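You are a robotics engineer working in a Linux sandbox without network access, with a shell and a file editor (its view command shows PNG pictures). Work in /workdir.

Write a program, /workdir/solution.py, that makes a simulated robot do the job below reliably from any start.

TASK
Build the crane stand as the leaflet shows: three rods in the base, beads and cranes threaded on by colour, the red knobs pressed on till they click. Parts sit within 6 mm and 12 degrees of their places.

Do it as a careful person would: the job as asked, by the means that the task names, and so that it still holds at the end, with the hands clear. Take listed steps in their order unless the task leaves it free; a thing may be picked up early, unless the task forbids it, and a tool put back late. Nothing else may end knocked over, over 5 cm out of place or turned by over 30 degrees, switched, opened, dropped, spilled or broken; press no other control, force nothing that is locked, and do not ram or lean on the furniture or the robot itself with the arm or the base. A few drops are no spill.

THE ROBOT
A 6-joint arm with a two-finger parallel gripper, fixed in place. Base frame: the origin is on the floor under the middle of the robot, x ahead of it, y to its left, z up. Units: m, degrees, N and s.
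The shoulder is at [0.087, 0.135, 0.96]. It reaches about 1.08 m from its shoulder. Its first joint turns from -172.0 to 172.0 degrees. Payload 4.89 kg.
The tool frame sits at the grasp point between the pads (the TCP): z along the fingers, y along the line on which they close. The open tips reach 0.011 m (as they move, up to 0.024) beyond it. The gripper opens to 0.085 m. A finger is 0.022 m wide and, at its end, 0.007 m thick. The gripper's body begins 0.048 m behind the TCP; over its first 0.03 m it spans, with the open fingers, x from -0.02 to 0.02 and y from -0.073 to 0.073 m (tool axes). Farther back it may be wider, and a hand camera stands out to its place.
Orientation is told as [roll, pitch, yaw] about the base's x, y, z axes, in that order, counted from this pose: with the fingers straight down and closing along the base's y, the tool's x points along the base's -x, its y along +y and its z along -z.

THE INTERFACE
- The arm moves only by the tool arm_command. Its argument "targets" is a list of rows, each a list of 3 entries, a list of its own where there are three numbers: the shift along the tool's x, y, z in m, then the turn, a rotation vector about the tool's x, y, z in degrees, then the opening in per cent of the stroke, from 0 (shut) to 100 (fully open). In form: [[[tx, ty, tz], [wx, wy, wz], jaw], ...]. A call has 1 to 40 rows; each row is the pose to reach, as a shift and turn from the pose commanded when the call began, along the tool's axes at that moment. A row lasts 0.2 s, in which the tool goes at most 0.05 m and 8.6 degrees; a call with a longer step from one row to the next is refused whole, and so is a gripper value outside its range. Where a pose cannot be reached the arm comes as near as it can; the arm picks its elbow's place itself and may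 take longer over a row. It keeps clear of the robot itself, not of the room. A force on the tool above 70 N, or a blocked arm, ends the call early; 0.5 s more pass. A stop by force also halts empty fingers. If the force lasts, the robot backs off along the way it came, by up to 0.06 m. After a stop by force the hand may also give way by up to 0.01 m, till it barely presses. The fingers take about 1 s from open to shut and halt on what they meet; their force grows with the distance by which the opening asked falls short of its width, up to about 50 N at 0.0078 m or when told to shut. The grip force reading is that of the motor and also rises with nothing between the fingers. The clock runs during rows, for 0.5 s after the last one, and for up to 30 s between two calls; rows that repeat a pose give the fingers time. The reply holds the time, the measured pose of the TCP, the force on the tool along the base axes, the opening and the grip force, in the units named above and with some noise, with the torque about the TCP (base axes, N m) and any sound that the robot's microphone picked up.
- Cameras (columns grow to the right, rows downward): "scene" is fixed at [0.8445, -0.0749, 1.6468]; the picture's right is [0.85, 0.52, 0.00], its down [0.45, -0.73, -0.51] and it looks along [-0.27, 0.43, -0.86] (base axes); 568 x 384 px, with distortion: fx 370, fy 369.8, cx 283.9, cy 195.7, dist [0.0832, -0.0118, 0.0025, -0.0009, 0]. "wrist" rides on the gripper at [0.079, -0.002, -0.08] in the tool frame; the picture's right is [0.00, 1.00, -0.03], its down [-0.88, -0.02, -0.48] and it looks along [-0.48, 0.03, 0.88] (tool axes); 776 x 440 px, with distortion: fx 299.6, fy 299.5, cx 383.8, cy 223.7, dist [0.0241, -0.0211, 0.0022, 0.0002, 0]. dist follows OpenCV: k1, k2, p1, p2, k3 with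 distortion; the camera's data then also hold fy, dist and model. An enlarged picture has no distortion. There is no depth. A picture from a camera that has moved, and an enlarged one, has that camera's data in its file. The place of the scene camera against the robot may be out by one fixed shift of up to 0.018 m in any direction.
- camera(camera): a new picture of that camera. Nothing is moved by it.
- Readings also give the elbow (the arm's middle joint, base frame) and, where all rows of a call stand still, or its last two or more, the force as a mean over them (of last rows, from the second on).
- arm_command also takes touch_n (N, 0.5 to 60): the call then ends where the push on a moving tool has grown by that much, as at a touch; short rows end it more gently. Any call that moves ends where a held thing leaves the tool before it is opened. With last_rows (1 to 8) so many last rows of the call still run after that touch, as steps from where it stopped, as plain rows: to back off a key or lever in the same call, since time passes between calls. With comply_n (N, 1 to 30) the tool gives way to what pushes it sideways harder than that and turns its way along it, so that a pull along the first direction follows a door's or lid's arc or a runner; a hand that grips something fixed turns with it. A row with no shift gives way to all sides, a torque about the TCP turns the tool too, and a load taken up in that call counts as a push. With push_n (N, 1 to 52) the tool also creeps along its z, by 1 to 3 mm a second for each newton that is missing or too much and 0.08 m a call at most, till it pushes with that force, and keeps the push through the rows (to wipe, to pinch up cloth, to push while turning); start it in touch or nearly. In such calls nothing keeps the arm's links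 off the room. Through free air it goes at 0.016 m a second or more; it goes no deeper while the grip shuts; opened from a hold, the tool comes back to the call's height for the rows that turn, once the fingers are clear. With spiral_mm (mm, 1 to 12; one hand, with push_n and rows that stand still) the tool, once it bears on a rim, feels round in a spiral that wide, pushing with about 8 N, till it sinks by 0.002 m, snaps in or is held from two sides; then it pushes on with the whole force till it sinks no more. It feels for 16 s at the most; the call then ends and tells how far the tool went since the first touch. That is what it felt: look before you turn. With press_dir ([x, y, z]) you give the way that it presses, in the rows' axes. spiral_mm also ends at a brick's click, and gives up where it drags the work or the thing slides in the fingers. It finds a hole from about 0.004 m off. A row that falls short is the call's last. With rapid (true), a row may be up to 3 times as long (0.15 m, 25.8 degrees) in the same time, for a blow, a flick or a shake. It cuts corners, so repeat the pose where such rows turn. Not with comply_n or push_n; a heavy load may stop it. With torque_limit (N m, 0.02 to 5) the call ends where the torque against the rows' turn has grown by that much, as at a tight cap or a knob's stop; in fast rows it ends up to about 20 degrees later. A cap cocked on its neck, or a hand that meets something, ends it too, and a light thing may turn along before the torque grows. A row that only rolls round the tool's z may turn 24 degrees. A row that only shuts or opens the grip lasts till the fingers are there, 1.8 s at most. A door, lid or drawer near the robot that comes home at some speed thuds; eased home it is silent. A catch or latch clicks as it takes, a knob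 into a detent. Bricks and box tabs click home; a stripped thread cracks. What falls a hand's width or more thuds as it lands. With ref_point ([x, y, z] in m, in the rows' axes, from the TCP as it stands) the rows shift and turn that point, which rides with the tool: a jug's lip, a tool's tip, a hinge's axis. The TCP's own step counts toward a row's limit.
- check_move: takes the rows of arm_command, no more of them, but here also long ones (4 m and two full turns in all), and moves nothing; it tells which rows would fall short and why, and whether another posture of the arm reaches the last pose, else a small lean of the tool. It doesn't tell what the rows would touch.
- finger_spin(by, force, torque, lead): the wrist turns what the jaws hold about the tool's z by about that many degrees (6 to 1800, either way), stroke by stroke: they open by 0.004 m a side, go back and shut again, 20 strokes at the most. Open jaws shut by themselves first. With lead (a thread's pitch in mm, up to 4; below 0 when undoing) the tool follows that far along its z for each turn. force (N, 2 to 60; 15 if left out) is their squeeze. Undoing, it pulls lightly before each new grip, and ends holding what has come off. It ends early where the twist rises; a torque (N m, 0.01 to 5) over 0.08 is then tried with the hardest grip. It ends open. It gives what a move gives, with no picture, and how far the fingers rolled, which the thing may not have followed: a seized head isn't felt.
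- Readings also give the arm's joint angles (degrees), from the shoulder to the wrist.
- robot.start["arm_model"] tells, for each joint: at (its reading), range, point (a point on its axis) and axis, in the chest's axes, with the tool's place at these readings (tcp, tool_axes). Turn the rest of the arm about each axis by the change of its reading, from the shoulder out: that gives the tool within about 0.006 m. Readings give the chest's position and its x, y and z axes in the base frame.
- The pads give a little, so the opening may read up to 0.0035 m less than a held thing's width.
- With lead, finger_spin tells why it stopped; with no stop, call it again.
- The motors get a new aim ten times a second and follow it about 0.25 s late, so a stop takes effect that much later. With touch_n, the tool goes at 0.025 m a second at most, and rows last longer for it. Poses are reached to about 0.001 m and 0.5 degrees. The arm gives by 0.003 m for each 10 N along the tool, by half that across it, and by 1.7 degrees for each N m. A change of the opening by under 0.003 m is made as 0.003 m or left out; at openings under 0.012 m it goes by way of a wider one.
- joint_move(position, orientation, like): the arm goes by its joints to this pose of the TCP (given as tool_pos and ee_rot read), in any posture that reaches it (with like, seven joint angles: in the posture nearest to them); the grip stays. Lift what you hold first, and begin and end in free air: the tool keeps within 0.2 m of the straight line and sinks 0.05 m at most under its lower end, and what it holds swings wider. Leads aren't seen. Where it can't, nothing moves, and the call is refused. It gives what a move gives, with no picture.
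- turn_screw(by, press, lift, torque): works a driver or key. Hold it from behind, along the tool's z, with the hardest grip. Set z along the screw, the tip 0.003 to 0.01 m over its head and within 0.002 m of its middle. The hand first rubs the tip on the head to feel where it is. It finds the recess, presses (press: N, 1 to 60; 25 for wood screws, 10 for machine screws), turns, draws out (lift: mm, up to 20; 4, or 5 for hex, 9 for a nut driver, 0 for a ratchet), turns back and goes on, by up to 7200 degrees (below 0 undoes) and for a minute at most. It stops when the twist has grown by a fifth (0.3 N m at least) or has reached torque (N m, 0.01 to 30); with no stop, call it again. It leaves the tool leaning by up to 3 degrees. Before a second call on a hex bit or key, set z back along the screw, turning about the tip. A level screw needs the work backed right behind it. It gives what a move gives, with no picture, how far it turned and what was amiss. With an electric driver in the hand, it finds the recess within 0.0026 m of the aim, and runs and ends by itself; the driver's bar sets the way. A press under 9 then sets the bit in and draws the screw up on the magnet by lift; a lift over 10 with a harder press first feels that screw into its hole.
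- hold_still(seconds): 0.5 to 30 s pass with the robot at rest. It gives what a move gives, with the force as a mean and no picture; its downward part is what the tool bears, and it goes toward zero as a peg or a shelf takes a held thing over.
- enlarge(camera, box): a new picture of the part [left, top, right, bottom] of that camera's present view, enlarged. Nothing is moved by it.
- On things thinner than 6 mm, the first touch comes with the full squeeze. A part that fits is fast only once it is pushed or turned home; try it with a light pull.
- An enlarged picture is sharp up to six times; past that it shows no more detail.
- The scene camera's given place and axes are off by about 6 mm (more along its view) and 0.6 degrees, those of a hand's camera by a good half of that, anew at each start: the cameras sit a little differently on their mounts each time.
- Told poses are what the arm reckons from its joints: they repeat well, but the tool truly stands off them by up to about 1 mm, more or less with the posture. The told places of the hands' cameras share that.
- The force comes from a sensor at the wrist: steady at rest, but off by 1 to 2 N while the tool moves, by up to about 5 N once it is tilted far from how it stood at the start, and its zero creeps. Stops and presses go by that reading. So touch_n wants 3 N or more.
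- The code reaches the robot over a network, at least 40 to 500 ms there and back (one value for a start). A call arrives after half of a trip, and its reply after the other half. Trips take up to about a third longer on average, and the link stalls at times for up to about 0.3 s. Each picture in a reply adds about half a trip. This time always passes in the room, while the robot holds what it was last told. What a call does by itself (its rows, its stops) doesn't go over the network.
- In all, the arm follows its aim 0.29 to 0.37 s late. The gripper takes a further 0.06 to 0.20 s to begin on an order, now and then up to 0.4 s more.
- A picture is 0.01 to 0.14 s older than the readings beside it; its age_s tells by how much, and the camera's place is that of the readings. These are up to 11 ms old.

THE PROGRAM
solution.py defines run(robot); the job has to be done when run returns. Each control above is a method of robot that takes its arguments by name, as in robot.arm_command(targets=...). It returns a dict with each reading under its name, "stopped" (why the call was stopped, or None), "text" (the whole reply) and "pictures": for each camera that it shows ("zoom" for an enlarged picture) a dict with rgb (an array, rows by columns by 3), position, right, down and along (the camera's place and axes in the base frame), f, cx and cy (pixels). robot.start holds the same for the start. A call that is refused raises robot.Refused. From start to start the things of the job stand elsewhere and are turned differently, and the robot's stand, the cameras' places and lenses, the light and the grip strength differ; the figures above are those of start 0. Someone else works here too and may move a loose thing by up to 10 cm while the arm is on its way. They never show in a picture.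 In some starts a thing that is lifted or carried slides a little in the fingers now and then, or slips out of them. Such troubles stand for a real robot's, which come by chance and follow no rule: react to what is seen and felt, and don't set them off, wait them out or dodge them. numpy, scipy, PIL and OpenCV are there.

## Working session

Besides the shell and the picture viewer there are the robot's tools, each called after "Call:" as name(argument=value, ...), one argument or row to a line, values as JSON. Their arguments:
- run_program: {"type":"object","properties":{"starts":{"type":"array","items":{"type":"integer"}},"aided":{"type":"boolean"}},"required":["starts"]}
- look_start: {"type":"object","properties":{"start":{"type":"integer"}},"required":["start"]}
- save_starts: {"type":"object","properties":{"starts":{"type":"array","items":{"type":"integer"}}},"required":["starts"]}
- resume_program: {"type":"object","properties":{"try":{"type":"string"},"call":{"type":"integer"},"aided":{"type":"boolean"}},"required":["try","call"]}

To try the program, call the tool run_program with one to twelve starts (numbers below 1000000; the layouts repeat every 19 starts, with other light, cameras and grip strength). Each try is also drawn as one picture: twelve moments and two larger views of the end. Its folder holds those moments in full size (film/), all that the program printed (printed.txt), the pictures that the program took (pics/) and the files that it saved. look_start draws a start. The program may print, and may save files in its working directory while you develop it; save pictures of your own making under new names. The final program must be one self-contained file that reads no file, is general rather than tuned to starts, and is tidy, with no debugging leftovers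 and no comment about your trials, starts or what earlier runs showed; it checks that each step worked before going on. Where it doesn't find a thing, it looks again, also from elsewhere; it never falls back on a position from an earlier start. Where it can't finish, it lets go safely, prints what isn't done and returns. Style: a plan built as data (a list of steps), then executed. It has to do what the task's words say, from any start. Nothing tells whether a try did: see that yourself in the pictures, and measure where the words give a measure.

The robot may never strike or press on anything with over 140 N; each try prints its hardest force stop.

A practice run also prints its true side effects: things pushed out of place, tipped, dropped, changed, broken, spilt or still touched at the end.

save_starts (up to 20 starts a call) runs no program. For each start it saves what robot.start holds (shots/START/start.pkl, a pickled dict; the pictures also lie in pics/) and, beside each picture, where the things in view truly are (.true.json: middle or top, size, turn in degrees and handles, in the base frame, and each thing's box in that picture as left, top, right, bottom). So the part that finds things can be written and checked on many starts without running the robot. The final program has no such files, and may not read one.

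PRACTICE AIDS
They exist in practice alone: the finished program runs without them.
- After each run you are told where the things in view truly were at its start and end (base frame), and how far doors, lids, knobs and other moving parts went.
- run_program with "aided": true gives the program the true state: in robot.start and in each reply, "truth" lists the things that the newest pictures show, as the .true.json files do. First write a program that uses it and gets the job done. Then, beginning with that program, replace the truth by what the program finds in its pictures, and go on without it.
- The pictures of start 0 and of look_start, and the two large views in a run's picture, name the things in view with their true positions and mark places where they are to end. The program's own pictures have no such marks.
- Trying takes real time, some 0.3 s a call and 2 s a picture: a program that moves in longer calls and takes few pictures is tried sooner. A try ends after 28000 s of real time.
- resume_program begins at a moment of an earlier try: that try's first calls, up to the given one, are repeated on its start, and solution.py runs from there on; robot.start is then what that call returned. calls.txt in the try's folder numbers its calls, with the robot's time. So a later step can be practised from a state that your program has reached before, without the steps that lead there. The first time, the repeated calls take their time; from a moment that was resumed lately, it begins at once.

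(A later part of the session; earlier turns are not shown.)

View /workdir/my/m.png

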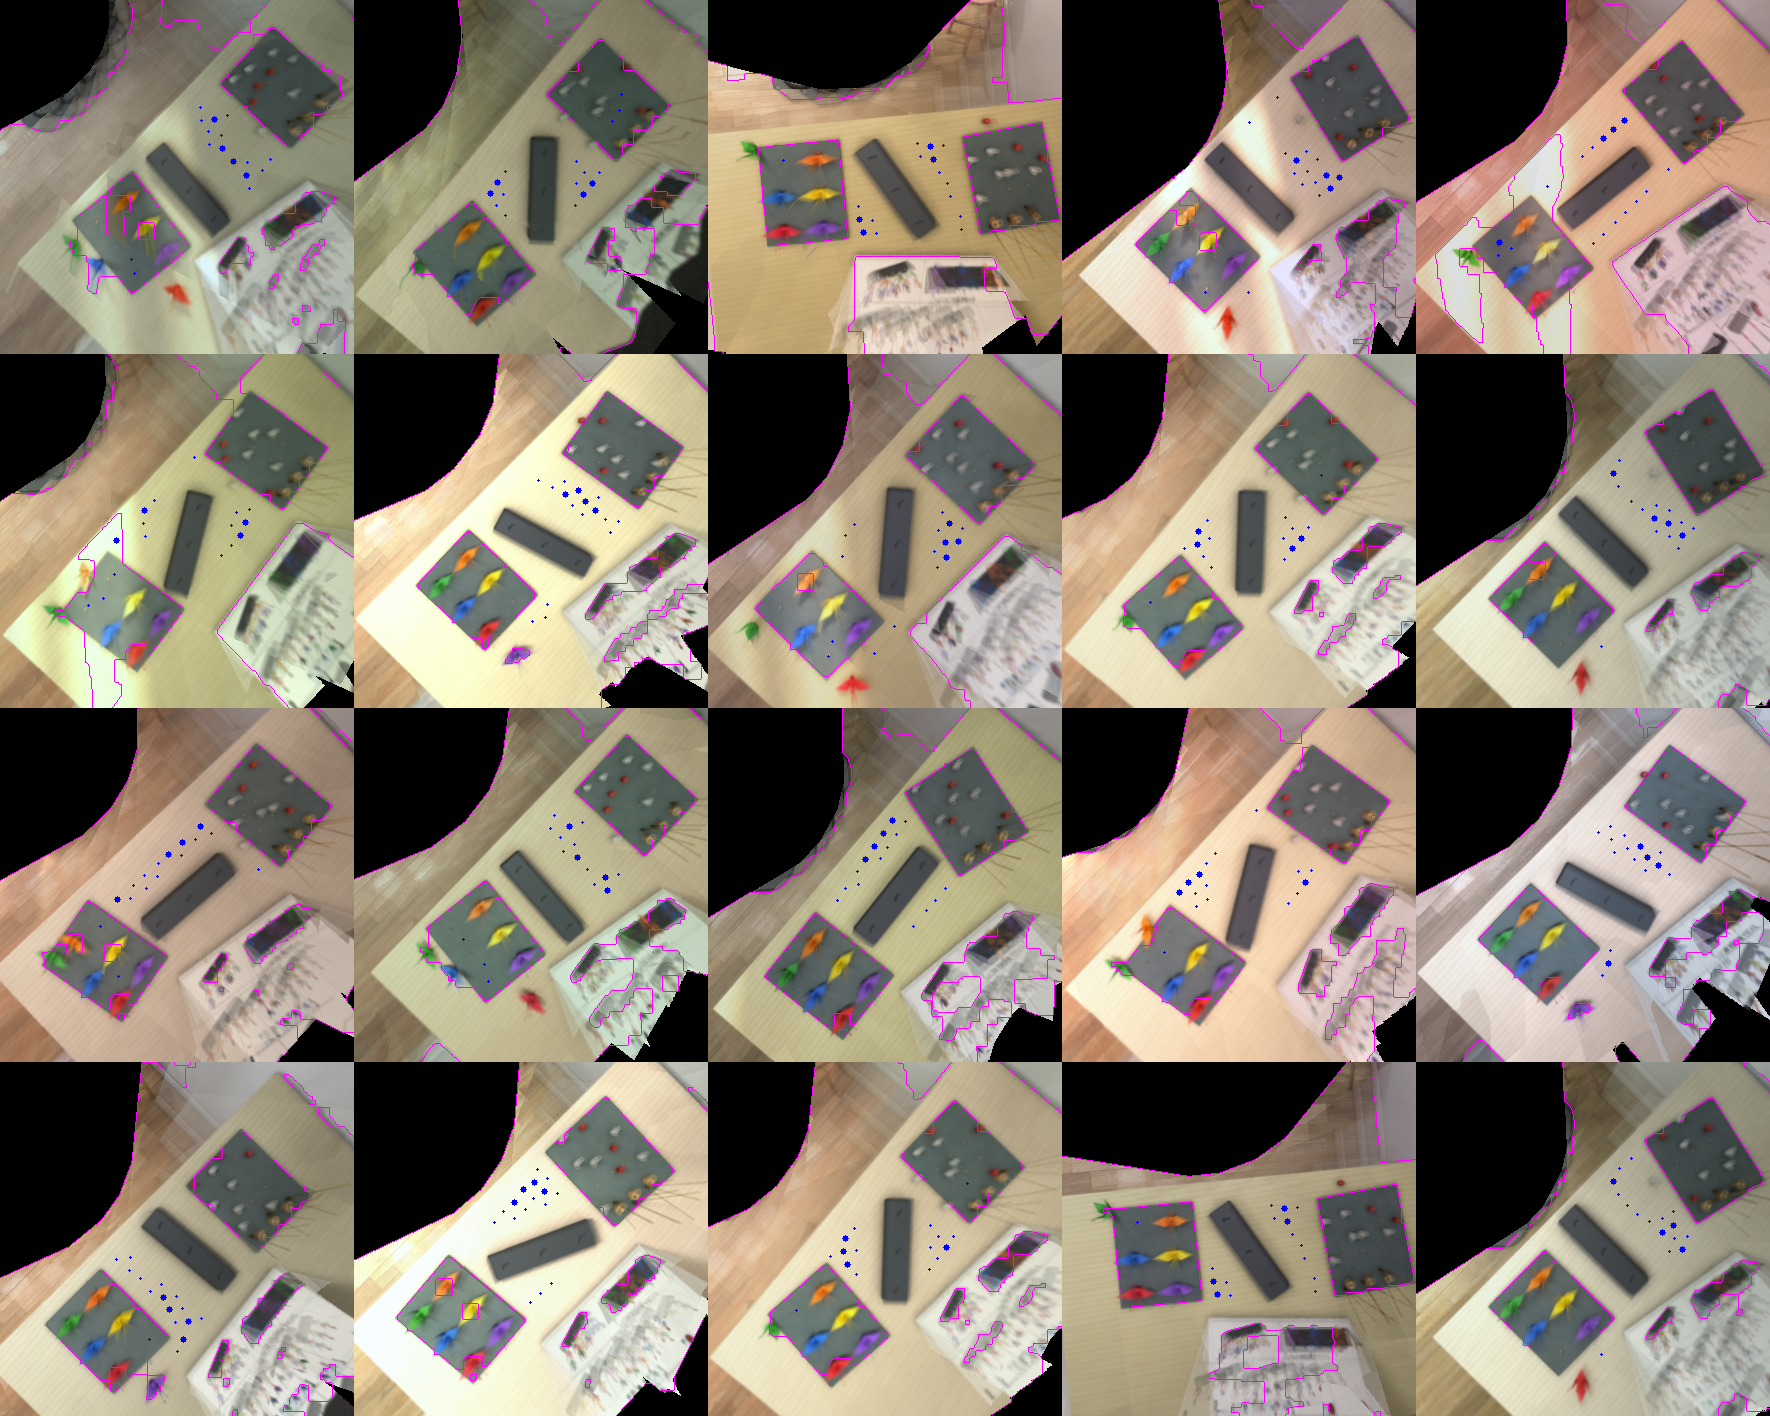

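```bash
cd /workdir && wc -l src/*.py dev/*.py my/*.py && cat build.sh && cat src/a_geom.py src/b_shapes.py
```

```text
   120 src/a_geom.py
   163 src/b_shapes.py
   268 src/c_vision.py
   172 src/d_survey.py
   265 src/e_parts.py
   185 src/f_arm.py
   182 src/g_bench.py
   196 src/h_plan.py
   237 src/i_scout.py
   280 src/j_job.py
    57 dev/arm1.py
    19 dev/e1.py
    21 dev/e2.py
    46 dev/e3.py
    28 dev/e4.py
    21 dev/e5.py
    22 dev/e6.py
    23 dev/e7.py
    25 dev/e8.py
    25 dev/e9.py
    60 dev/lib0.py
   102 dev/trace.py
     7 my/calls.py
   128 my/common.py
     6 my/ed.py
    21 my/mk_hand.py
    15 my/mont.py
    27 my/replay.py
     4 my/show.py
    12 my/t1.py
     5 my/t2.py
    24 my/t3.py
    17 my/t_base.py
    11 my/t_chart.py
    12 my/t_col.py
    14 my/t_col2.py
    19 my/t_col3.py
    11 my/t_cr.py
    14 my/t_fall.py
    10 my/t_foot.py
     7 my/t_leaf.py
    23 my/t_meas.py
    13 my/t_miss.py
    13 my/t_ov.py
     9 my/t_pads.py
    21 my/t_pads2.py
    16 my/t_parts.py
    28 my/t_reg.py
    13 my/t_sift.py
    40 my/tri1.py
  3057 total
#!/bin/bash
# build.sh [final]
cd /workdir
cat src/*.py > solution.py
[ "$1" = final ] || cat dev/trace.py >> solution.py
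python -m pyflakes solution.py 2>/dev/null | grep -v "redefinition of unused '_'"; python -c "import ast;ast.parse(open('/workdir/solution.py').read())"; wc -l solution.py
"""Builds the crane stand that the leaflet shows.

The wrist camera finds the base and the parts and reads the cranes' colours off
the leaflet. The job is then written down as a list of steps, and each step is
carried out and checked before the next one begins.
"""
import itertools
from contextlib import suppress
from dataclasses import dataclass
from functools import cached_property, lru_cache

import cv2
import numpy as np
from scipy import ndimage
from scipy.optimize import linear_sum_assignment
from scipy.spatial import ConvexHull
from scipy.spatial.transform import Rotation

MM = 0.001
X_AXIS, Y_AXIS, UP = np.eye(3)


class Setback(Exception):
    """An attempt went wrong in a way that a new attempt may put right."""


class Slipped(Setback):
    """The held part has left the fingers."""


class CannotFinish(Exception):
    """The job cannot be carried on."""


# ---------------------------------------------------------------- geometry

def norm(v):
    return np.linalg.norm(v, axis=-1)


def unit(v):
    v = np.asarray(v, float)
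    return v / np.maximum(norm(v), 1e-12)[..., None]


def ramp(value, zero_at, one_at):
    return np.clip((value - zero_at) / (one_at - zero_at), 0, 1)


def wrap(degrees):
    return (degrees + 180.0) % 360.0 - 180.0


def bearing(v):
    return np.degrees(np.arctan2(v[..., 1], v[..., 0]))


def heading(degrees):
    a = np.radians(degrees)
    return np.stack([np.cos(a), np.sin(a), np.zeros_like(a)], -1)


def angle_between(a, b):
    return np.degrees(np.arccos(np.clip(np.sum(unit(a) * unit(b), -1), -1, 1)))


def pose(position=(0, 0, 0), axes=None):
    """A 4 x 4 matrix for a place and an orientation."""
    T = np.eye(4)
    T[:3, 3] = position
    if axes is not None:
        T[:3, :3] = axes
    return T


def turn(axis, degrees):
    return pose(axes=Rotation.from_rotvec(unit(axis) * np.radians(degrees)).as_matrix())


def inverse(T):
    return pose(-T[:3, :3].T @ T[:3, 3], T[:3, :3].T)


def apply(T, points):
    return np.asarray(points, float) @ T[:3, :3].T + T[:3, 3]


def shifted(T, offset):
    return pose(T[:3, 3] + offset, T[:3, :3])


def swing(a, b):
    """The smallest rotation (3 x 3) that takes direction a to direction b."""
    axis = np.cross(a, b)
    if norm(axis) < 1e-9:
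        axis = np.cross(a, [0.36, 0.48, 0.8])
    return turn(axis, angle_between(a, b))[:3, :3]


def turn_vector(R):
    return Rotation.from_matrix(R).as_rotvec(degrees=True)


def line_points(a, b, spacing):
    a, b = np.asarray(a, float), np.asarray(b, float)
    return np.linspace(a, b, int(np.ceil(norm(b - a) / spacing)) + 1)


def meet_rays(origins, directions):
    """The point nearest to a set of rays."""
    across = np.eye(3) - directions[:, :, None] * directions[:, None, :]
    return np.linalg.solve(across.sum(0) + 1e-9 * np.eye(3),
                           np.einsum("nij,nj->i", across, origins))


def hand_axes(camera_side, tilt=0.0):
    """Fingers down, camera toward a bearing; a positive tilt lifts the camera."""
    return (turn(UP, camera_side) @ turn(X_AXIS, 180) @ turn(Y_AXIS, tilt))[:3, :3]


# ---------------------------------------------------------------- shapes
# Sizes are in mm at scale 1; the kit's true scale is measured on the base.

BASE_SIZE = (300.0, 70.3, 26.6)
HOLE_PITCH, HOLE_DEPTH = 111.8, 19.0
LENGTH = {"rod": 140.0, "bead": 24.7, "crane": 30.0, "knob": 19.7, "ring": 15.0, "peg": 8.0}
GRIP_WIDTH = {"rod": 3.6, "bead": 15.0, "crane": 10.7, "knob": 17.0, "ring": 24.0, "peg": 4.0}
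FOOT_LENGTH, KNOB_SET_DEPTH, MAT_THICKNESS = 19.0, 7.5, 7.5
PROFILES = {
    "rod": [(0, 0), (3.0, 0), (3.8, 1), (3.8, FOOT_LENGTH), (1.8, FOOT_LENGTH),
            (1.8, 138.2), (0.9, 140), (0, 140)],
    "bead": [(2.4, 0.9), (3.3, 0), (6, 0), (7.5, 6.2), (7.5, 18.5), (6, 24.7),
             (3.3, 24.7), (2.4, 23.8), (2.4, 0.9)],
    "knob": [(0, 8), (2.4, 8), (2.4, 0.9), (3.3, 0), (6.4, 0),
             (8.5, 5), (8.5, 14.7), (6.4, 19.7), (0, 19.7)],
    "ring": [(4.2, 0), (12, 0), (12, 15), (5, 15), (4.2, 14), (4.2, 0)],
    "peg": [(0, 0), (2, 0), (2, 7.4), (1.4, 8), (0, 8)],
}
CRANE_HUES = {"red": 1.0, "orange": 29.0, "yellow": 55.0, "green": 119.0,
              "blue": 220.0, "purple": 271.0}
BRASS_HUE = 42.0
# On the leaflet: the sheet's corners, and the lower, the upper and the top-view cranes.
SHEET = ((-310, -46), (113, 258))
DRAWN_CRANES = np.array([(-235, 15), (-199, 5), (-162, -4), (-235, 32), (-199, 23), (-162, 13),
                         (-68, 14), (0, 14), (68, 14)])


class Shape:
    """A triangle mesh that tells which of its edges a camera sees."""

    def __init__(self, triangles_mm, scale=1.0):
        corners = np.round(np.asarray(triangles_mm, float), 4)
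        area = norm(np.cross(corners[:, 1] - corners[:, 0], corners[:, 2] - corners[:, 0]))
        self.triangles = corners[area > 1e-6] * MM * scale
        self.vertices, index = np.unique(self.triangles.reshape(-1, 3), axis=0,
                                         return_inverse=True)
        flanks = {}
        for a, b, c in index.reshape(-1, 3).tolist():
            for i, j, k in ((a, b, c), (b, c, a), (c, a, b)):
                flanks.setdefault((min(i, j), max(i, j)), []).append(k)
        self.edges = self.vertices[[[i, j, k[0], k[-1]] for (i, j), k in flanks.items()]]
        a, b, c, d = self.edges.transpose(1, 0, 2)
        self.sharp = angle_between(np.cross(b - a, c - a), np.cross(d - a, b - a)) > 35

    def hides(self, eye, points, slack=0.4 * MM):
        """Which of the points lie behind the mesh as seen from the eye."""
        a, b, c = (self.triangles - eye).transpose(1, 0, 2)
        volume = np.sum(np.cross(a, b) * c, 1)
        rays = unit(points - eye)
        u, v, w = (rays @ (np.cross(p, q).T * np.sign(volume))
                   for p, q in ((a, b), (b, c), (c, a)))
        behind = (u + v + w) * (norm(points - eye) - slack)[:, None] > np.abs(volume)
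        return ((u >= 0) & (v >= 0) & (w >= 0) & behind).any(1)

    def outline(self, eye, count):
        """Points on the visible edges, the directions across them (into the
        shape), and whether each lies on the rim against the background."""
        a, b, c, d = (self.edges - eye).transpose(1, 0, 2)
        across = unit(np.cross(a, b))
        across *= np.where(np.sum(across * c, 1) < 0, -1, 1)[:, None]
        contour = np.sum(across * d, 1) > 0
        length = np.cumsum(norm(unit(a) - unit(b)) * (contour | self.sharp))
        marks = (np.arange(count) + 0.5) / count * length[-1]
        edge = np.searchsorted(length, marks)
        share = (length[edge] - marks) / np.diff(length, prepend=0)[edge]
        points = eye + a[edge] + share[:, None] * (b[edge] - a[edge])
        seen = ~self.hides(eye, points)
        points, across = points[seen], across[edge][seen]
        return points, across, ~self.hides(eye, points - 0.3 * MM * across, slack=-1.0)

    def surface(self, spacing):
        """Points spread over the mesh."""
        clouds = []
        for a, b, c in self.triangles:
            n = int(np.ceil(max(norm(b - a), norm(c - a), norm(c - b)) / spacing))
            u, v = np.mgrid[:n + 1, :n + 1].reshape(2, -1, 1) / n
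            clouds.append((a + u * (b - a) + v * (c - a))[(u + v)[:, 0] < 1.001])
        cloud = np.vstack([self.vertices] + clouds)
        return cloud[np.unique(np.round(cloud / spacing), axis=0, return_index=True)[1]]


def quad(a, b, c, d):
    return [[a, b, c], [a, c, d]]


def lathe(profile, centre=(0, 0, 0), sides=36):
    spokes = heading(np.arange(sides + 1) * 360 / sides)
    rings = [centre + r * spokes + z * UP for r, z in profile]
    return [t for low, high in zip(rings, rings[1:]) for k in range(sides)
            for t in quad(low[k], low[k + 1], high[k + 1], high[k])]


def cuboid(low, high):
    c = list(itertools.product(*zip(low, high)))
    faces = ((0, 1, 3, 2), (4, 5, 7, 6), (0, 1, 5, 4), (2, 3, 7, 6), (0, 2, 6, 4), (1, 3, 7, 5))
    return [t for face in faces for t in quad(*(c[k] for k in face))]


def crane_mesh():
    """Origin at the lower end of the tube, head toward +x."""
    mesh = lathe([(5.35, 13), (5.35, 30), (3.3, 30), (2.4, 29.1), (2.4, 13)], sides=24)
    for y in (1, -1):
        wing_tip = (0, 51.1 * y, 25.7)
        mesh.append([(-14.9, 17 * y, 18.6), (14.9, 17 * y, 18.6), wing_tip])
        mesh += quad((-10.6, 6.8 * y, 10.8), (10.6, 6.8 * y, 10.8),
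                     (14.9, 17 * y, 18.6), (-14.9, 17 * y, 18.6))
        mesh += quad((-10.6, 6.8 * y, 10.8), (10.6, 6.8 * y, 10.8),
                     (6.5, 6.8 * y, 0), (-6.5, 6.8 * y, 0))
        mesh.append([(-10.6, 6.8 * y, 10.8), (10.6, 6.8 * y, 10.8), (0, 0, 14)])
        for x, end in ((1, (30.5, 0, 38.8)), (-1, (-38.3, 0, 44.8))):
            root, flank = (10.6 * x, 6.8 * y, 10.8), (11.5 * x, 4.2 * y, 8.5)
            nape, knee, heel = (10.6 * x, 0, 13), (17.2 * x, 0, 5.1), (6.5 * x, 6.8 * y, 0)
            mesh += [[root, nape, (0, 0, 14)], [root, nape, flank], [root, flank, heel],
                     [heel, flank, knee], [nape, flank, end], [knee, flank, end]]
    return mesh + [[(30.5, 0, 38.8), (40.6, 0, 31.5), (28.5, 0, 34.5)]]


def base_mesh():
    """Origin in the middle of the top face, length along x."""
    length, width, height = BASE_SIZE
    return cuboid((-length / 2, -width / 2, -height), (length / 2, width / 2, 0))


def rod_end_mesh(length):
    """The upper end of a rod, with the origin at its tip."""
    return lathe([(1.8, -length), (1.8, -1.8), (0.9, 0), (0, 0)], sides=16)


def sheet_mesh():
    (left, bottom), (right, top) = SHEET
    return quad((left, bottom, 0), (right, bottom, 0), (right, top, 0), (left, top, 0))


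def hole_mesh():
    return lathe([(5.35, 0), (4, -1.35), (4, -HOLE_DEPTH)])


def finger_reach(gap):
    """How far the fingertips stand out beyond the TCP at this opening (m)."""
    return 0.024 - 0.057 * (1 - np.sqrt(1 - (gap / 0.114 - 0.1045) ** 2))


FINGERTIP_BOXES = [0, 1, 4, 5]


def finger_boxes(gap):
    """Boxes (mm, tool frame) round each pad, the finger's back and its links."""
    h, t = gap / 2 / MM, finger_reach(gap) / MM
    boxes = np.array([[(-11, h, t - 37.5), (11, h + 7.5, t)],
                      [(-8, h + 7, t - 42), (8, h + 16.5, t - 6)],
                      [(-20, h + 2, t - 60), (20, h + 34, t - 40)],
                      [(-20, min(h + 2, 14), -78), (20, 60 + 0.31 * h, t - 56)]])
    return np.concatenate([boxes, np.sort(boxes * (1, -1, 1), axis=1)])


def pad_mesh(gap):
    """The grey sides of both pads, which the wrist camera faces."""
    inner, end = gap / 2 / MM + 1.45, finger_reach(gap) / MM - 2.2
    return [t for y in (1, -1) for t in quad(
        (11, inner * y, end), (11, (inner + 5.1) * y, end),
        (11, (inner + 5.1) * y, end - 34.3), (11, inner * y, end - 34.3))]
```

```bash
cd /workdir && cat src/c_vision.py src/d_survey.py
```

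```text
# ---------------------------------------------------------------- pictures

@lru_cache(maxsize=64)
def finger_shape(gap):
    return Shape([t for low, high in finger_boxes(gap) for t in cuboid(low - 0.3, high + 0.3)])


class Picture:
    """A wrist picture without distortion, and where camera and hand stood."""

    def __init__(self, shot, camera, hand, gap, cast=(1, 1, 1)):
        self.rgb, self.f = shot["rgb"], shot["f"]
        self.centre = np.array([shot["cx"], shot["cy"]])
        if "dist" in shot:
            lens = np.array([[self.f, 0, shot["cx"]], [0, shot["fy"], shot["cy"]], [0, 0, 1]])
            square = lens.copy()
            square[1, 1] = self.f
            maps = cv2.initUndistortRectifyMap(lens, np.array(shot["dist"], float), None, square,
                                               self.rgb.shape[1::-1], cv2.CV_32FC1)
            self.rgb = cv2.remap(self.rgb, *maps, cv2.INTER_CUBIC, borderMode=cv2.BORDER_REPLICATE)
        self.size = np.array(self.rgb.shape[1::-1])
        self.camera, self.hand, self.gap, self.cast = camera, hand, gap, np.float32(cast)
        self.smooth = cv2.GaussianBlur(self.rgb.astype(np.float32), (0, 0), 1.0) / self.cast
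        self.fingers = finger_shape(round(gap, 4))

    def coarse(self, point, pixels_per_mm):
        """This picture with no more than the given detail at a point."""
        factor = int(round(self.pixels_per_metre(point) * MM / pixels_per_mm))
        if factor < 2:
            return self
        width, height = self.size // factor
        rgb = cv2.resize(self.rgb[:height * factor, :width * factor], (width, height),
                         interpolation=cv2.INTER_AREA)
        cx, cy = (self.centre + 0.5) / factor - 0.5
        return Picture({"rgb": rgb, "f": self.f / factor, "cx": cx, "cy": cy},
                       self.camera, self.hand, self.gap, self.cast)

    def in_tool_frame(self):
        shot = {"rgb": self.rgb, "f": self.f, "cx": self.centre[0], "cy": self.centre[1]}
        return Picture(shot, inverse(self.hand) @ self.camera, pose(), self.gap, self.cast)

    @property
    def eye(self):
        return self.camera[:3, 3]

    def project(self, points):
        p = apply(inverse(self.camera), points)
        return self.centre + self.f * p[..., :2] / np.maximum(p[..., 2:], 1e-3)

    def rays(self, pixels):
        flat = (np.asarray(pixels, float) - self.centre) / self.f
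        return unit(np.insert(flat, 2, 1, axis=-1)) @ self.camera[:3, :3].T

    def on_level(self, pixels, height):
        rays = self.rays(pixels)
        return self.eye + rays * (height - self.eye[2]) / np.minimum(rays[..., 2:], -1e-3)

    def pixels_per_metre(self, point):
        return self.f / max(apply(inverse(self.camera), point)[2], 0.02)

    def frames(self, pixels, margin=2):
        return ((pixels >= margin) & (pixels < self.size - 1 - margin)).all(-1)

    def shows(self, points, margin=2):
        """Which points are in the picture and not behind a finger."""
        points = np.atleast_2d(points)
        return self.frames(self.project(points), margin) & ~self.fingers.hides(
            apply(inverse(self.hand), self.eye), apply(inverse(self.hand), points))

    def silhouette(self, shape, place):
        mask = np.zeros(self.rgb.shape[:2], np.uint8)
        for corners in np.clip(self.project(apply(place, shape.triangles)), -8000, 8000):
            cv2.fillConvexPoly(mask, np.round(corners).astype(np.int32), 1)
        return mask

    @cached_property
    def clear(self):
        """1 where no finger is in the way."""
        hidden = cv2.dilate(self.silhouette(self.fingers, self.hand), np.ones((7, 7)))
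        return 1 - hidden.astype(np.float32)

    @cached_property
    def shade(self):
        """Log brightness, counted from the picture's median."""
        shade = np.log(self.smooth.mean(2) + 8)
        return shade - np.median(shade[self.clear > 0])

    def dark_spots(self, near, size):
        """How much each pixel belongs to a dark patch that is smaller than this size, 0 to 1."""
        width = int(size * self.pixels_per_metre(near)) | 1
        disc = cv2.getStructuringElement(cv2.MORPH_ELLIPSE, (width, width))
        return ramp(cv2.morphologyEx(self.shade, cv2.MORPH_BLACKHAT, disc), 0.05, 0.5)

    @cached_property
    def hsv(self):
        return cv2.split(cv2.cvtColor(self.smooth, cv2.COLOR_RGB2HSV))

    def likeness(self, hue, spread=14.0, printed=False):
        """How much each pixel looks like a strong colour of this hue, 0 to 1.

        Warm hues lie close together and near to that of wood, so they are judged more strictly.
        """
        h, s, v = self.hsv
        palest = 0.22 if printed else 0.4 if 15 < hue < 90 else 0.28
        off = np.abs(wrap(h - hue)) / (spread if hue < 90 else 2 * spread)
        return ramp(off, 1.33, 0.67) * ramp(s, palest, palest + 0.17) * ramp(v, 15, 30)


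def sample(image, pixels):
    """The image's values at these (sub)pixels."""
    flat = np.asarray(pixels, np.float32).reshape(-1, 2)
    grid = np.resize(flat, (len(flat) // 1024 + 1, 1024, 2))
    values = cv2.remap(image, grid, None, cv2.INTER_LINEAR, borderMode=cv2.BORDER_REPLICATE)
    values = values.reshape((-1,) + image.shape[2:])[:len(flat)]
    return values.reshape(np.shape(pixels)[:-1] + image.shape[2:])


# ---------------------------------------------------------------- fitting shapes to pictures

@dataclass
class Fit:
    """A fitted place. score and worst are the share of the shape's edges that was seen, in
    all and in the worst picture; evidence counts the edges seen against those missed."""
    place: np.ndarray
    score: float
    worst: float = 0.0
    evidence: float = -np.inf
    scale: float = 1.0


class Match:
    """The edges of one shape, laid over one picture; others are (shape, place) in its way."""

    def __init__(self, shape, picture, hue=None, others=()):
        self.shape, self.picture, self.others = shape, picture, others
        self.colour = None if hue is None else picture.likeness(hue, 20.0)
        self.points = self.pixels = self.normals = self.rim = None

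    def lay(self, place, count=260):
        picture = self.picture
        points, across, rim = self.shape.outline(
            apply(np.linalg.inv(place), picture.eye), count)
        world = apply(place, points)
        keep = self.visible(world)
        self.points, self.rim = points[keep], rim[keep]
        self.pixels = picture.project(world[keep])
        along = np.cross(across[keep] @ place[:3, :3].T, unit(world[keep] - picture.eye))
        self.normals = unit(picture.project(world[keep] + MM * along) - self.pixels) @ [[0, 1], [-1, 0]]

    def visible(self, points):
        keep = self.picture.shows(points)
        for shape, place in self.others:
            local = inverse(place)
            keep &= ~shape.hides(apply(local, self.picture.eye), apply(local, points))
        return keep

    def strength(self, pixels):
        """Edge contrast at pixels (points by tries), raw and as a merit from 0 to 1."""
        normals, image = self.normals[:, None], self.picture.smooth
        tangents = normals[..., ::-1] * (1, -1)
        contrast = norm(sample(image, pixels + normals) - sample(image, pixels - normals))
        askew = norm(sample(image, pixels + tangents) - sample(image, pixels - tangents))
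        clean = np.maximum(contrast - askew, 0)
        merit = clean / (clean + 10)
        if self.colour is not None:
            rise = sample(self.colour, pixels + 3 * normals) - sample(self.colour, pixels - 4 * normals)
            merit *= np.where(self.rim[:, None], 0.45 + 0.55 * np.clip(2 * rise, -0.5, 1), 1)
        return contrast, merit

    def snap(self, reach):
        """Each point's offset to the likeliest edge across it, and that edge's merit."""
        offsets = np.arange(-int(reach) - 1, int(reach) + 2)
        contrast, merit = self.strength(
            self.pixels[:, None] + offsets[:, None] * self.normals[:, None])
        left, mid, right = contrast[:, :-2], contrast[:, 1:-1], contrast[:, 2:]
        merit = merit[:, 1:-1] * ((mid >= left) & (mid > right))
        pick = (np.arange(len(merit)),
                np.argmax(merit * np.exp(-0.7 * (offsets[1:-1] / reach) ** 2), 1))
        fraction = (right - left) / np.maximum(2 * (2 * mid - left - right), 1e-6)
        return offsets[1:-1][pick[1]] + np.clip(fraction[pick], -1, 1), merit[pick]


def scan(matches, guess, reach, step):
    """The guess, shifted within a box (half sizes in m) to where most of its edges are seen."""
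    ticks = [np.arange(-round(r / step), round(r / step) + 1) * step for r in np.broadcast_to(reach, 3)]
    offsets = np.stack(np.meshgrid(*ticks), -1).reshape(-1, 3)
    merit = -norm(offsets)
    for match in matches:
        match.lay(guess, 70)
        if len(match.points):
            points = apply(guess, match.points)[:, None] + offsets
            merit = merit + match.strength(match.picture.project(points))[1].sum(0)
    return shifted(guess, offsets[np.argmax(merit)])


def refine(matches, guess, shift_sd, turn_sd, reaches=(10, 5, 3, 2), frame=None, scale_sd=0.0):
    """Moves a shape from a guessed place until its edges lie on the pictures' edges.

    shift_sd (m) and turn_sd (degrees) say how far off the guess may be along and
    about the axes of `frame`, which by default are the base's, at the shape's origin.
    """
    frame = pose(guess[:3, 3]) if frame is None else frame
    spread = np.r_[np.broadcast_to(shift_sd, 3), np.radians(np.broadcast_to(turn_sd, 3)), scale_sd]
    local, state = inverse(frame) @ guess, np.zeros(7)

    def moved():
        x = state * spread
        return pose(x[:3], Rotation.from_rotvec(x[3:6]).as_matrix() * (1 + x[6])) @ local

    for reach in reaches:
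        planes = []
        for match in matches:
            match.lay(frame @ moved())
            if len(match.points) < 8:
                continue
            offset, merit = match.snap(reach)
            picture, found = match.picture, match.pixels + offset[:, None] * match.normals
            normal = unit(np.cross(picture.rays(found),
                                   picture.rays(found + match.normals[:, ::-1] * (1, -1))))
            depth = apply(inverse(picture.camera) @ frame @ moved(), match.points)[:, 2:]
            normal = normal @ frame[:3, :3] * picture.f / depth
            planes.append((match.points, normal, normal @ apply(inverse(frame), picture.eye), merit))
        if not planes:
            return Fit(guess, 0.0)
        points, normal, level, merit = (np.concatenate(column) for column in zip(*planes))
        for softness in (reach, reach / 2, reach / 4, reach / 4):
            at = apply(moved(), points)
            miss, lever = np.sum(normal * at, 1) - level, at - (state * spread)[:3]
            slope = np.c_[normal, np.cross(lever, normal), np.sum(lever * normal, 1)] * spread
            weighted = slope.T * merit ** 2 / (1 + (miss / softness) ** 2) ** 2
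            state -= np.linalg.solve(weighted @ slope + np.eye(7), weighted @ miss + state)
    place, scale = frame @ moved(), 1 + state[6] * scale_sd
    hits = np.minimum(2 * merit, 1) * (np.abs(miss) < 1.5)
    worst = min(part.mean() for part in np.split(hits, np.cumsum([len(p[0]) for p in planes])[:-1]))
    return Fit(pose(place[:3, 3], place[:3, :3] / scale), hits.mean(), worst, np.sum(hits - 0.4), scale)


class PadMatch(Match):
    """The pads' light sides against the dark fingers."""

    def __init__(self, picture):
        super().__init__(Shape(pad_mesh(picture.gap)), picture)

    def visible(self, points):
        return self.picture.frames(self.picture.project(points))

    def strength(self, pixels):
        contrast, merit = super().strength(pixels)
        step, image = 1.5 * self.normals[:, None], self.picture.smooth
        rise = (sample(image, pixels + step) - sample(image, pixels - step)).sum(-1)
        return contrast, merit * np.where(rise > 0, 1, 0.2)


def fit_pads(pictures):
    """Where the pads are seen, in pictures whose camera is given in the tool frame."""
    rough = [PadMatch(picture.coarse(np.zeros(3), 1.3)) for picture in pictures]
    guess = refine(rough, scan(rough, pose(), 13 * MM, MM), 3 * MM, 0, (3, 2)).place
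    return refine([PadMatch(picture) for picture in pictures], guess, 3 * MM, 0.15, (6, 4, 3, 2))


def colour_cast(picture, pads):
    """The light's colour, as a factor for each channel. Only half of the grey pads' tint
    is counted, since the table throws its own colour on them."""
    middles = np.reshape(pad_mesh(picture.gap), (-1, 3, 3)).mean(1) * MM
    grey = sample(cv2.blur(picture.smooth, (7, 7)), picture.project(apply(pads, middles))).mean(0)
    return np.sqrt(grey / grey.mean())


# ---------------------------------------------------------------- table, base and leaflet

def level_grid(centre, radius, step):
    """A level square of points round a centre; x runs along the rows."""
    ticks = np.arange(-radius, radius + step / 2, step)
    x, y = np.meshgrid(ticks, ticks)
    return (centre + np.stack([x, y, 0 * x], -1)).astype(np.float32)


def peaks(votes, spacing, floor, count):
    """The indices of the highest local maxima of a map, best first."""
    votes, found = votes.copy(), []
    while len(found) < count and votes.max() > floor:
        row, column = np.unravel_index(np.argmax(votes), votes.shape)
        found.append((row, column))
        cv2.circle(votes, (int(column), int(row)), int(spacing), float(floor), -1)
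    return found


def seen_from_above(pictures, images, grid):
    """Each picture's image at the grid's points, and where these are in view."""
    pixels = [picture.project(grid) for picture in pictures]
    return (np.array([sample(image, at) for image, at in zip(images, pixels)]),
            np.array([sample(picture.clear, at) * picture.frames(at)
                      for picture, at in zip(pictures, pixels)]))


def rough_level(pictures, centre):
    """The height at which the pictures' patterns agree best."""
    patterns = [np.tanh(4 * (cv2.GaussianBlur(p.shade, (0, 0), 1.5)
                             - cv2.GaussianBlur(p.shade, (0, 0), 5))) for p in pictures]

    def agreement(height):
        values, seen = seen_from_above(pictures, patterns,
                                       level_grid(np.r_[centre[:2], height], 0.6, 6 * MM))
        own = ((values * seen) ** 2).sum(0)
        return np.sum((values * seen).sum(0) ** 2 - own) / (np.sum(own * (seen.sum(0) - 1)) + 1)

    best = max(pictures[0].eye[2] - np.arange(0.25, 0.7, 0.012), key=agreement)
    return max(best + np.arange(-9, 10, 3) * MM, key=agreement)


def find_base(pictures, centre, radius):
    """The dark bar whose top lies near the height of `centre`, or None."""
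    step, shape = 4 * MM, Shape(base_mesh())
    grid = level_grid(centre, radius, step)
    values, seen = seen_from_above(pictures, [p.shade for p in pictures], grid)
    shade = ((values * seen).sum(0) / np.maximum(seen.sum(0), 1e-3)).astype(np.float32)
    patch = level_grid(np.zeros(3), 0.18, step)
    yaws, darkness = np.arange(0, 180, 4), []
    for yaw in yaws:
        u, v = (patch @ heading(a) / MM for a in (yaw, yaw + 90))
        half_u, half_v = BASE_SIZE[0] / 2, BASE_SIZE[1] / 2
        inside = (abs(u) < half_u) & (abs(v) < half_v)
        sides = [(abs(v - sign * (half_v + 14)) < 8) & (abs(u) < half_u) for sign in (1, -1)]
        sides += [(abs(u - sign * (half_u + 20)) < 8) & (abs(v) < half_v) for sign in (1, -1)]
        steps = [cv2.filter2D(shade, -1, side / side.sum() - inside / inside.sum()) for side in sides]
        darkness.append(np.min(steps[:2], 0) + np.mean(steps, 0))
    matches, fits = [Match(shape, picture) for picture in pictures], []
    for at in peaks(np.max(darkness, 0), 0.06 / step, 0.1, 4):
        for rise in (-10 * MM, 0, 10 * MM):
            guess = pose(grid[at] + rise * UP) @ turn(UP, yaws[np.argmax(darkness, 0)[at]])
            fits.append(refine(matches, guess, 10 * MM, (0, 0, 3), (7, 5, 3, 2, 2), scale_sd=0.04))
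    return max((fit for fit in fits if fit.score > 0.65 and abs(fit.scale - 1) < 0.12),
               key=lambda fit: fit.score, default=None)


class Chart:
    """The table from above: where the mats lie, and clearings where a part can be set down."""

    STEP = 3 * MM

    def __init__(self, pictures, centre, base_points, part_points):
        self.grid = level_grid(centre, 0.65, self.STEP)
        values, seen = seen_from_above(pictures, [np.log(p.smooth + 8) for p in pictures], self.grid)
        colour = (values * seen[..., None]).sum(0) / np.maximum(seen.sum(0), 1e-3)[..., None]
        colour = np.float32(colour - 0.85 * colour.mean(2, keepdims=True))
        from_base, from_parts = self.distance_from(base_points), self.distance_from(part_points)
        table = np.median(colour[(from_base > 0.015) & (from_base < 0.06)], 0)
        mat = np.median(colour[(from_parts > 0.015) & (from_parts < 0.05)], 0)
        matlike = np.uint8((norm(colour - mat) < norm(colour - table)) & (from_base > 0.015))
        self.mats = cv2.morphologyEx(matlike, cv2.MORPH_OPEN, np.ones((5, 5)))
        self.mats = cv2.morphologyEx(self.mats, cv2.MORPH_CLOSE, np.ones((15, 15)))
        mean, mean_square = cv2.blur(colour, (21, 21)), cv2.blur(colour ** 2, (21, 21))
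        uneven = np.sqrt(np.abs(mean_square - mean ** 2).sum(2))
        among_things = np.zeros_like(matlike)
        cv2.fillConvexPoly(among_things,
                           cv2.convexHull(self.cells(np.vstack([base_points, part_points]))), 1)
        merit = among_things * np.minimum(np.minimum(from_base, from_parts), 0.12) - uneven
        self.clearings = [self.grid[at] for at in peaks(merit, 0.04 / self.STEP, 0, 16)]

    def cells(self, points):
        cells = np.round((np.asarray(points) - self.grid[0, 0])[..., :2] / self.STEP)
        return np.clip(cells, 0, len(self.grid) - 1).astype(np.int32)

    def distance_from(self, points):
        free = np.ones(self.grid.shape[:2], np.uint8)
        free[tuple(self.cells(points).T[::-1])] = 0
        return cv2.distanceTransform(free, cv2.DIST_L2, 5) * self.STEP

    def on_a_mat(self, points):
        return self.mats[tuple(self.cells(points).T[::-1])]


def matched_points(pictures):
    """Points in space whose looks are the same in two of the pictures."""
    sift, cloud = cv2.SIFT_create(contrastThreshold=0.02), []
    marks = [sift.detectAndCompute(cv2.cvtColor(p.rgb, cv2.COLOR_RGB2GRAY), p.clear.astype(np.uint8))
             for p in pictures]
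    for (a, (keys_a, looks_a)), (b, (keys_b, looks_b)) in itertools.combinations(zip(pictures, marks), 2):
        eyes = np.array([a.eye, b.eye])
        if min(len(keys_a), len(keys_b)) < 2 or norm(a.eye - b.eye) < 0.05:
            continue
        for best, second in cv2.BFMatcher().knnMatch(looks_a, looks_b, k=2):
            if best.distance < 0.8 * second.distance:
                rays = np.array([a.rays(keys_a[best.queryIdx].pt), b.rays(keys_b[best.trainIdx].pt)])
                point = meet_rays(eyes, rays)
                if angle_between(point - eyes, rays).max() < 0.2 < 5 < angle_between(*rays):
                    cloud.append(point)
    return np.reshape(cloud, (-1, 3))


def leaning_plane(cloud, eye):
    """A frame (x right, y up, z toward the eye) on the steep plane with most of the points."""
    chance, best = np.random.default_rng(0), np.zeros(len(cloud), bool)
    for a, b, c in cloud[chance.integers(len(cloud), size=(600, 3))] if len(cloud) else ():
        normal = unit(np.cross(b - a, c - a))
        near = np.abs((cloud - a) @ normal) < 4 * MM
        if 0.4 < norm(normal[:2]) and near.sum() > best.sum():
            best = near
    if best.sum() < 30:
        return None
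    middle = cloud[best].mean(0)
    normal = np.linalg.svd(cloud[best] - middle, full_matrices=False)[2][2]
    normal *= np.sign(normal @ (eye - middle))
    right = unit(np.cross(UP, normal))
    return pose(middle, np.array([right, np.cross(normal, right), normal]).T)


def find_leaflet(pictures, table):
    """The leaflet's frame, with its origin in the middle of the view from above, or None."""
    cloud = matched_points(pictures)
    plane = leaning_plane(cloud[cloud[:, 2] > table + 0.04], pictures[-1].eye)
    return None if plane is None else read_leaflet(pictures[-1], plane, table)[0]


def read_leaflet(picture, plane, table):
    """The leaflet's frame and the drawn cranes' colours (lower row, upper row; None if unsure).

    The finished stand is drawn once from the side and once from above; both are read.
    """
    grid = apply(plane, level_grid(np.zeros(3), 0.34, MM))
    pixels, names = picture.project(grid), list(CRANE_HUES)
    inks = [sample(picture.likeness(hue, printed=True), pixels) for hue in CRANE_HUES.values()]
    inks = np.array([np.maximum(cv2.blur(ink, (9, 7)) - cv2.blur(ink, (61, 61)), 0) for ink in inks])
    inks *= picture.frames(pixels) & (grid[..., 2] > table)
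    any_ink, best = np.sqrt(inks.max(0)), (-1, None, None)
    for size, lean in itertools.product((0.96, 0.98, 1, 1.02, 1.04), range(-3, 4)):
        spots = np.round(size * DRAWN_CRANES @ turn(UP, lean)[:2, :2].T).astype(int)
        votes = sum(np.roll(any_ink, (-y, -x), (0, 1)) for x, y in spots)
        if votes.max() > best[0]:
            best = votes.max(), lean, spots + np.unravel_index(np.argmax(votes), votes.shape)[::-1]
    _, lean, spots = best
    x, y = spots.T % len(grid)
    evidence = inks[:, y, x].T
    lower, upper, above = evidence.reshape(3, 3, -1)
    chosen = linear_sum_assignment(np.vstack([lower, (upper + above) / 2]), maximize=True)[1]
    sure = evidence[np.arange(9), np.r_[chosen, chosen[3:]]].min() > 0.15
    frame = pose(grid[y[7], x[7]], plane[:3, :3]) @ turn(UP, lean) @ pose(-DRAWN_CRANES[7, 1] * MM * Y_AXIS)
    return frame, [names[k] for k in chosen] if sure else None
```

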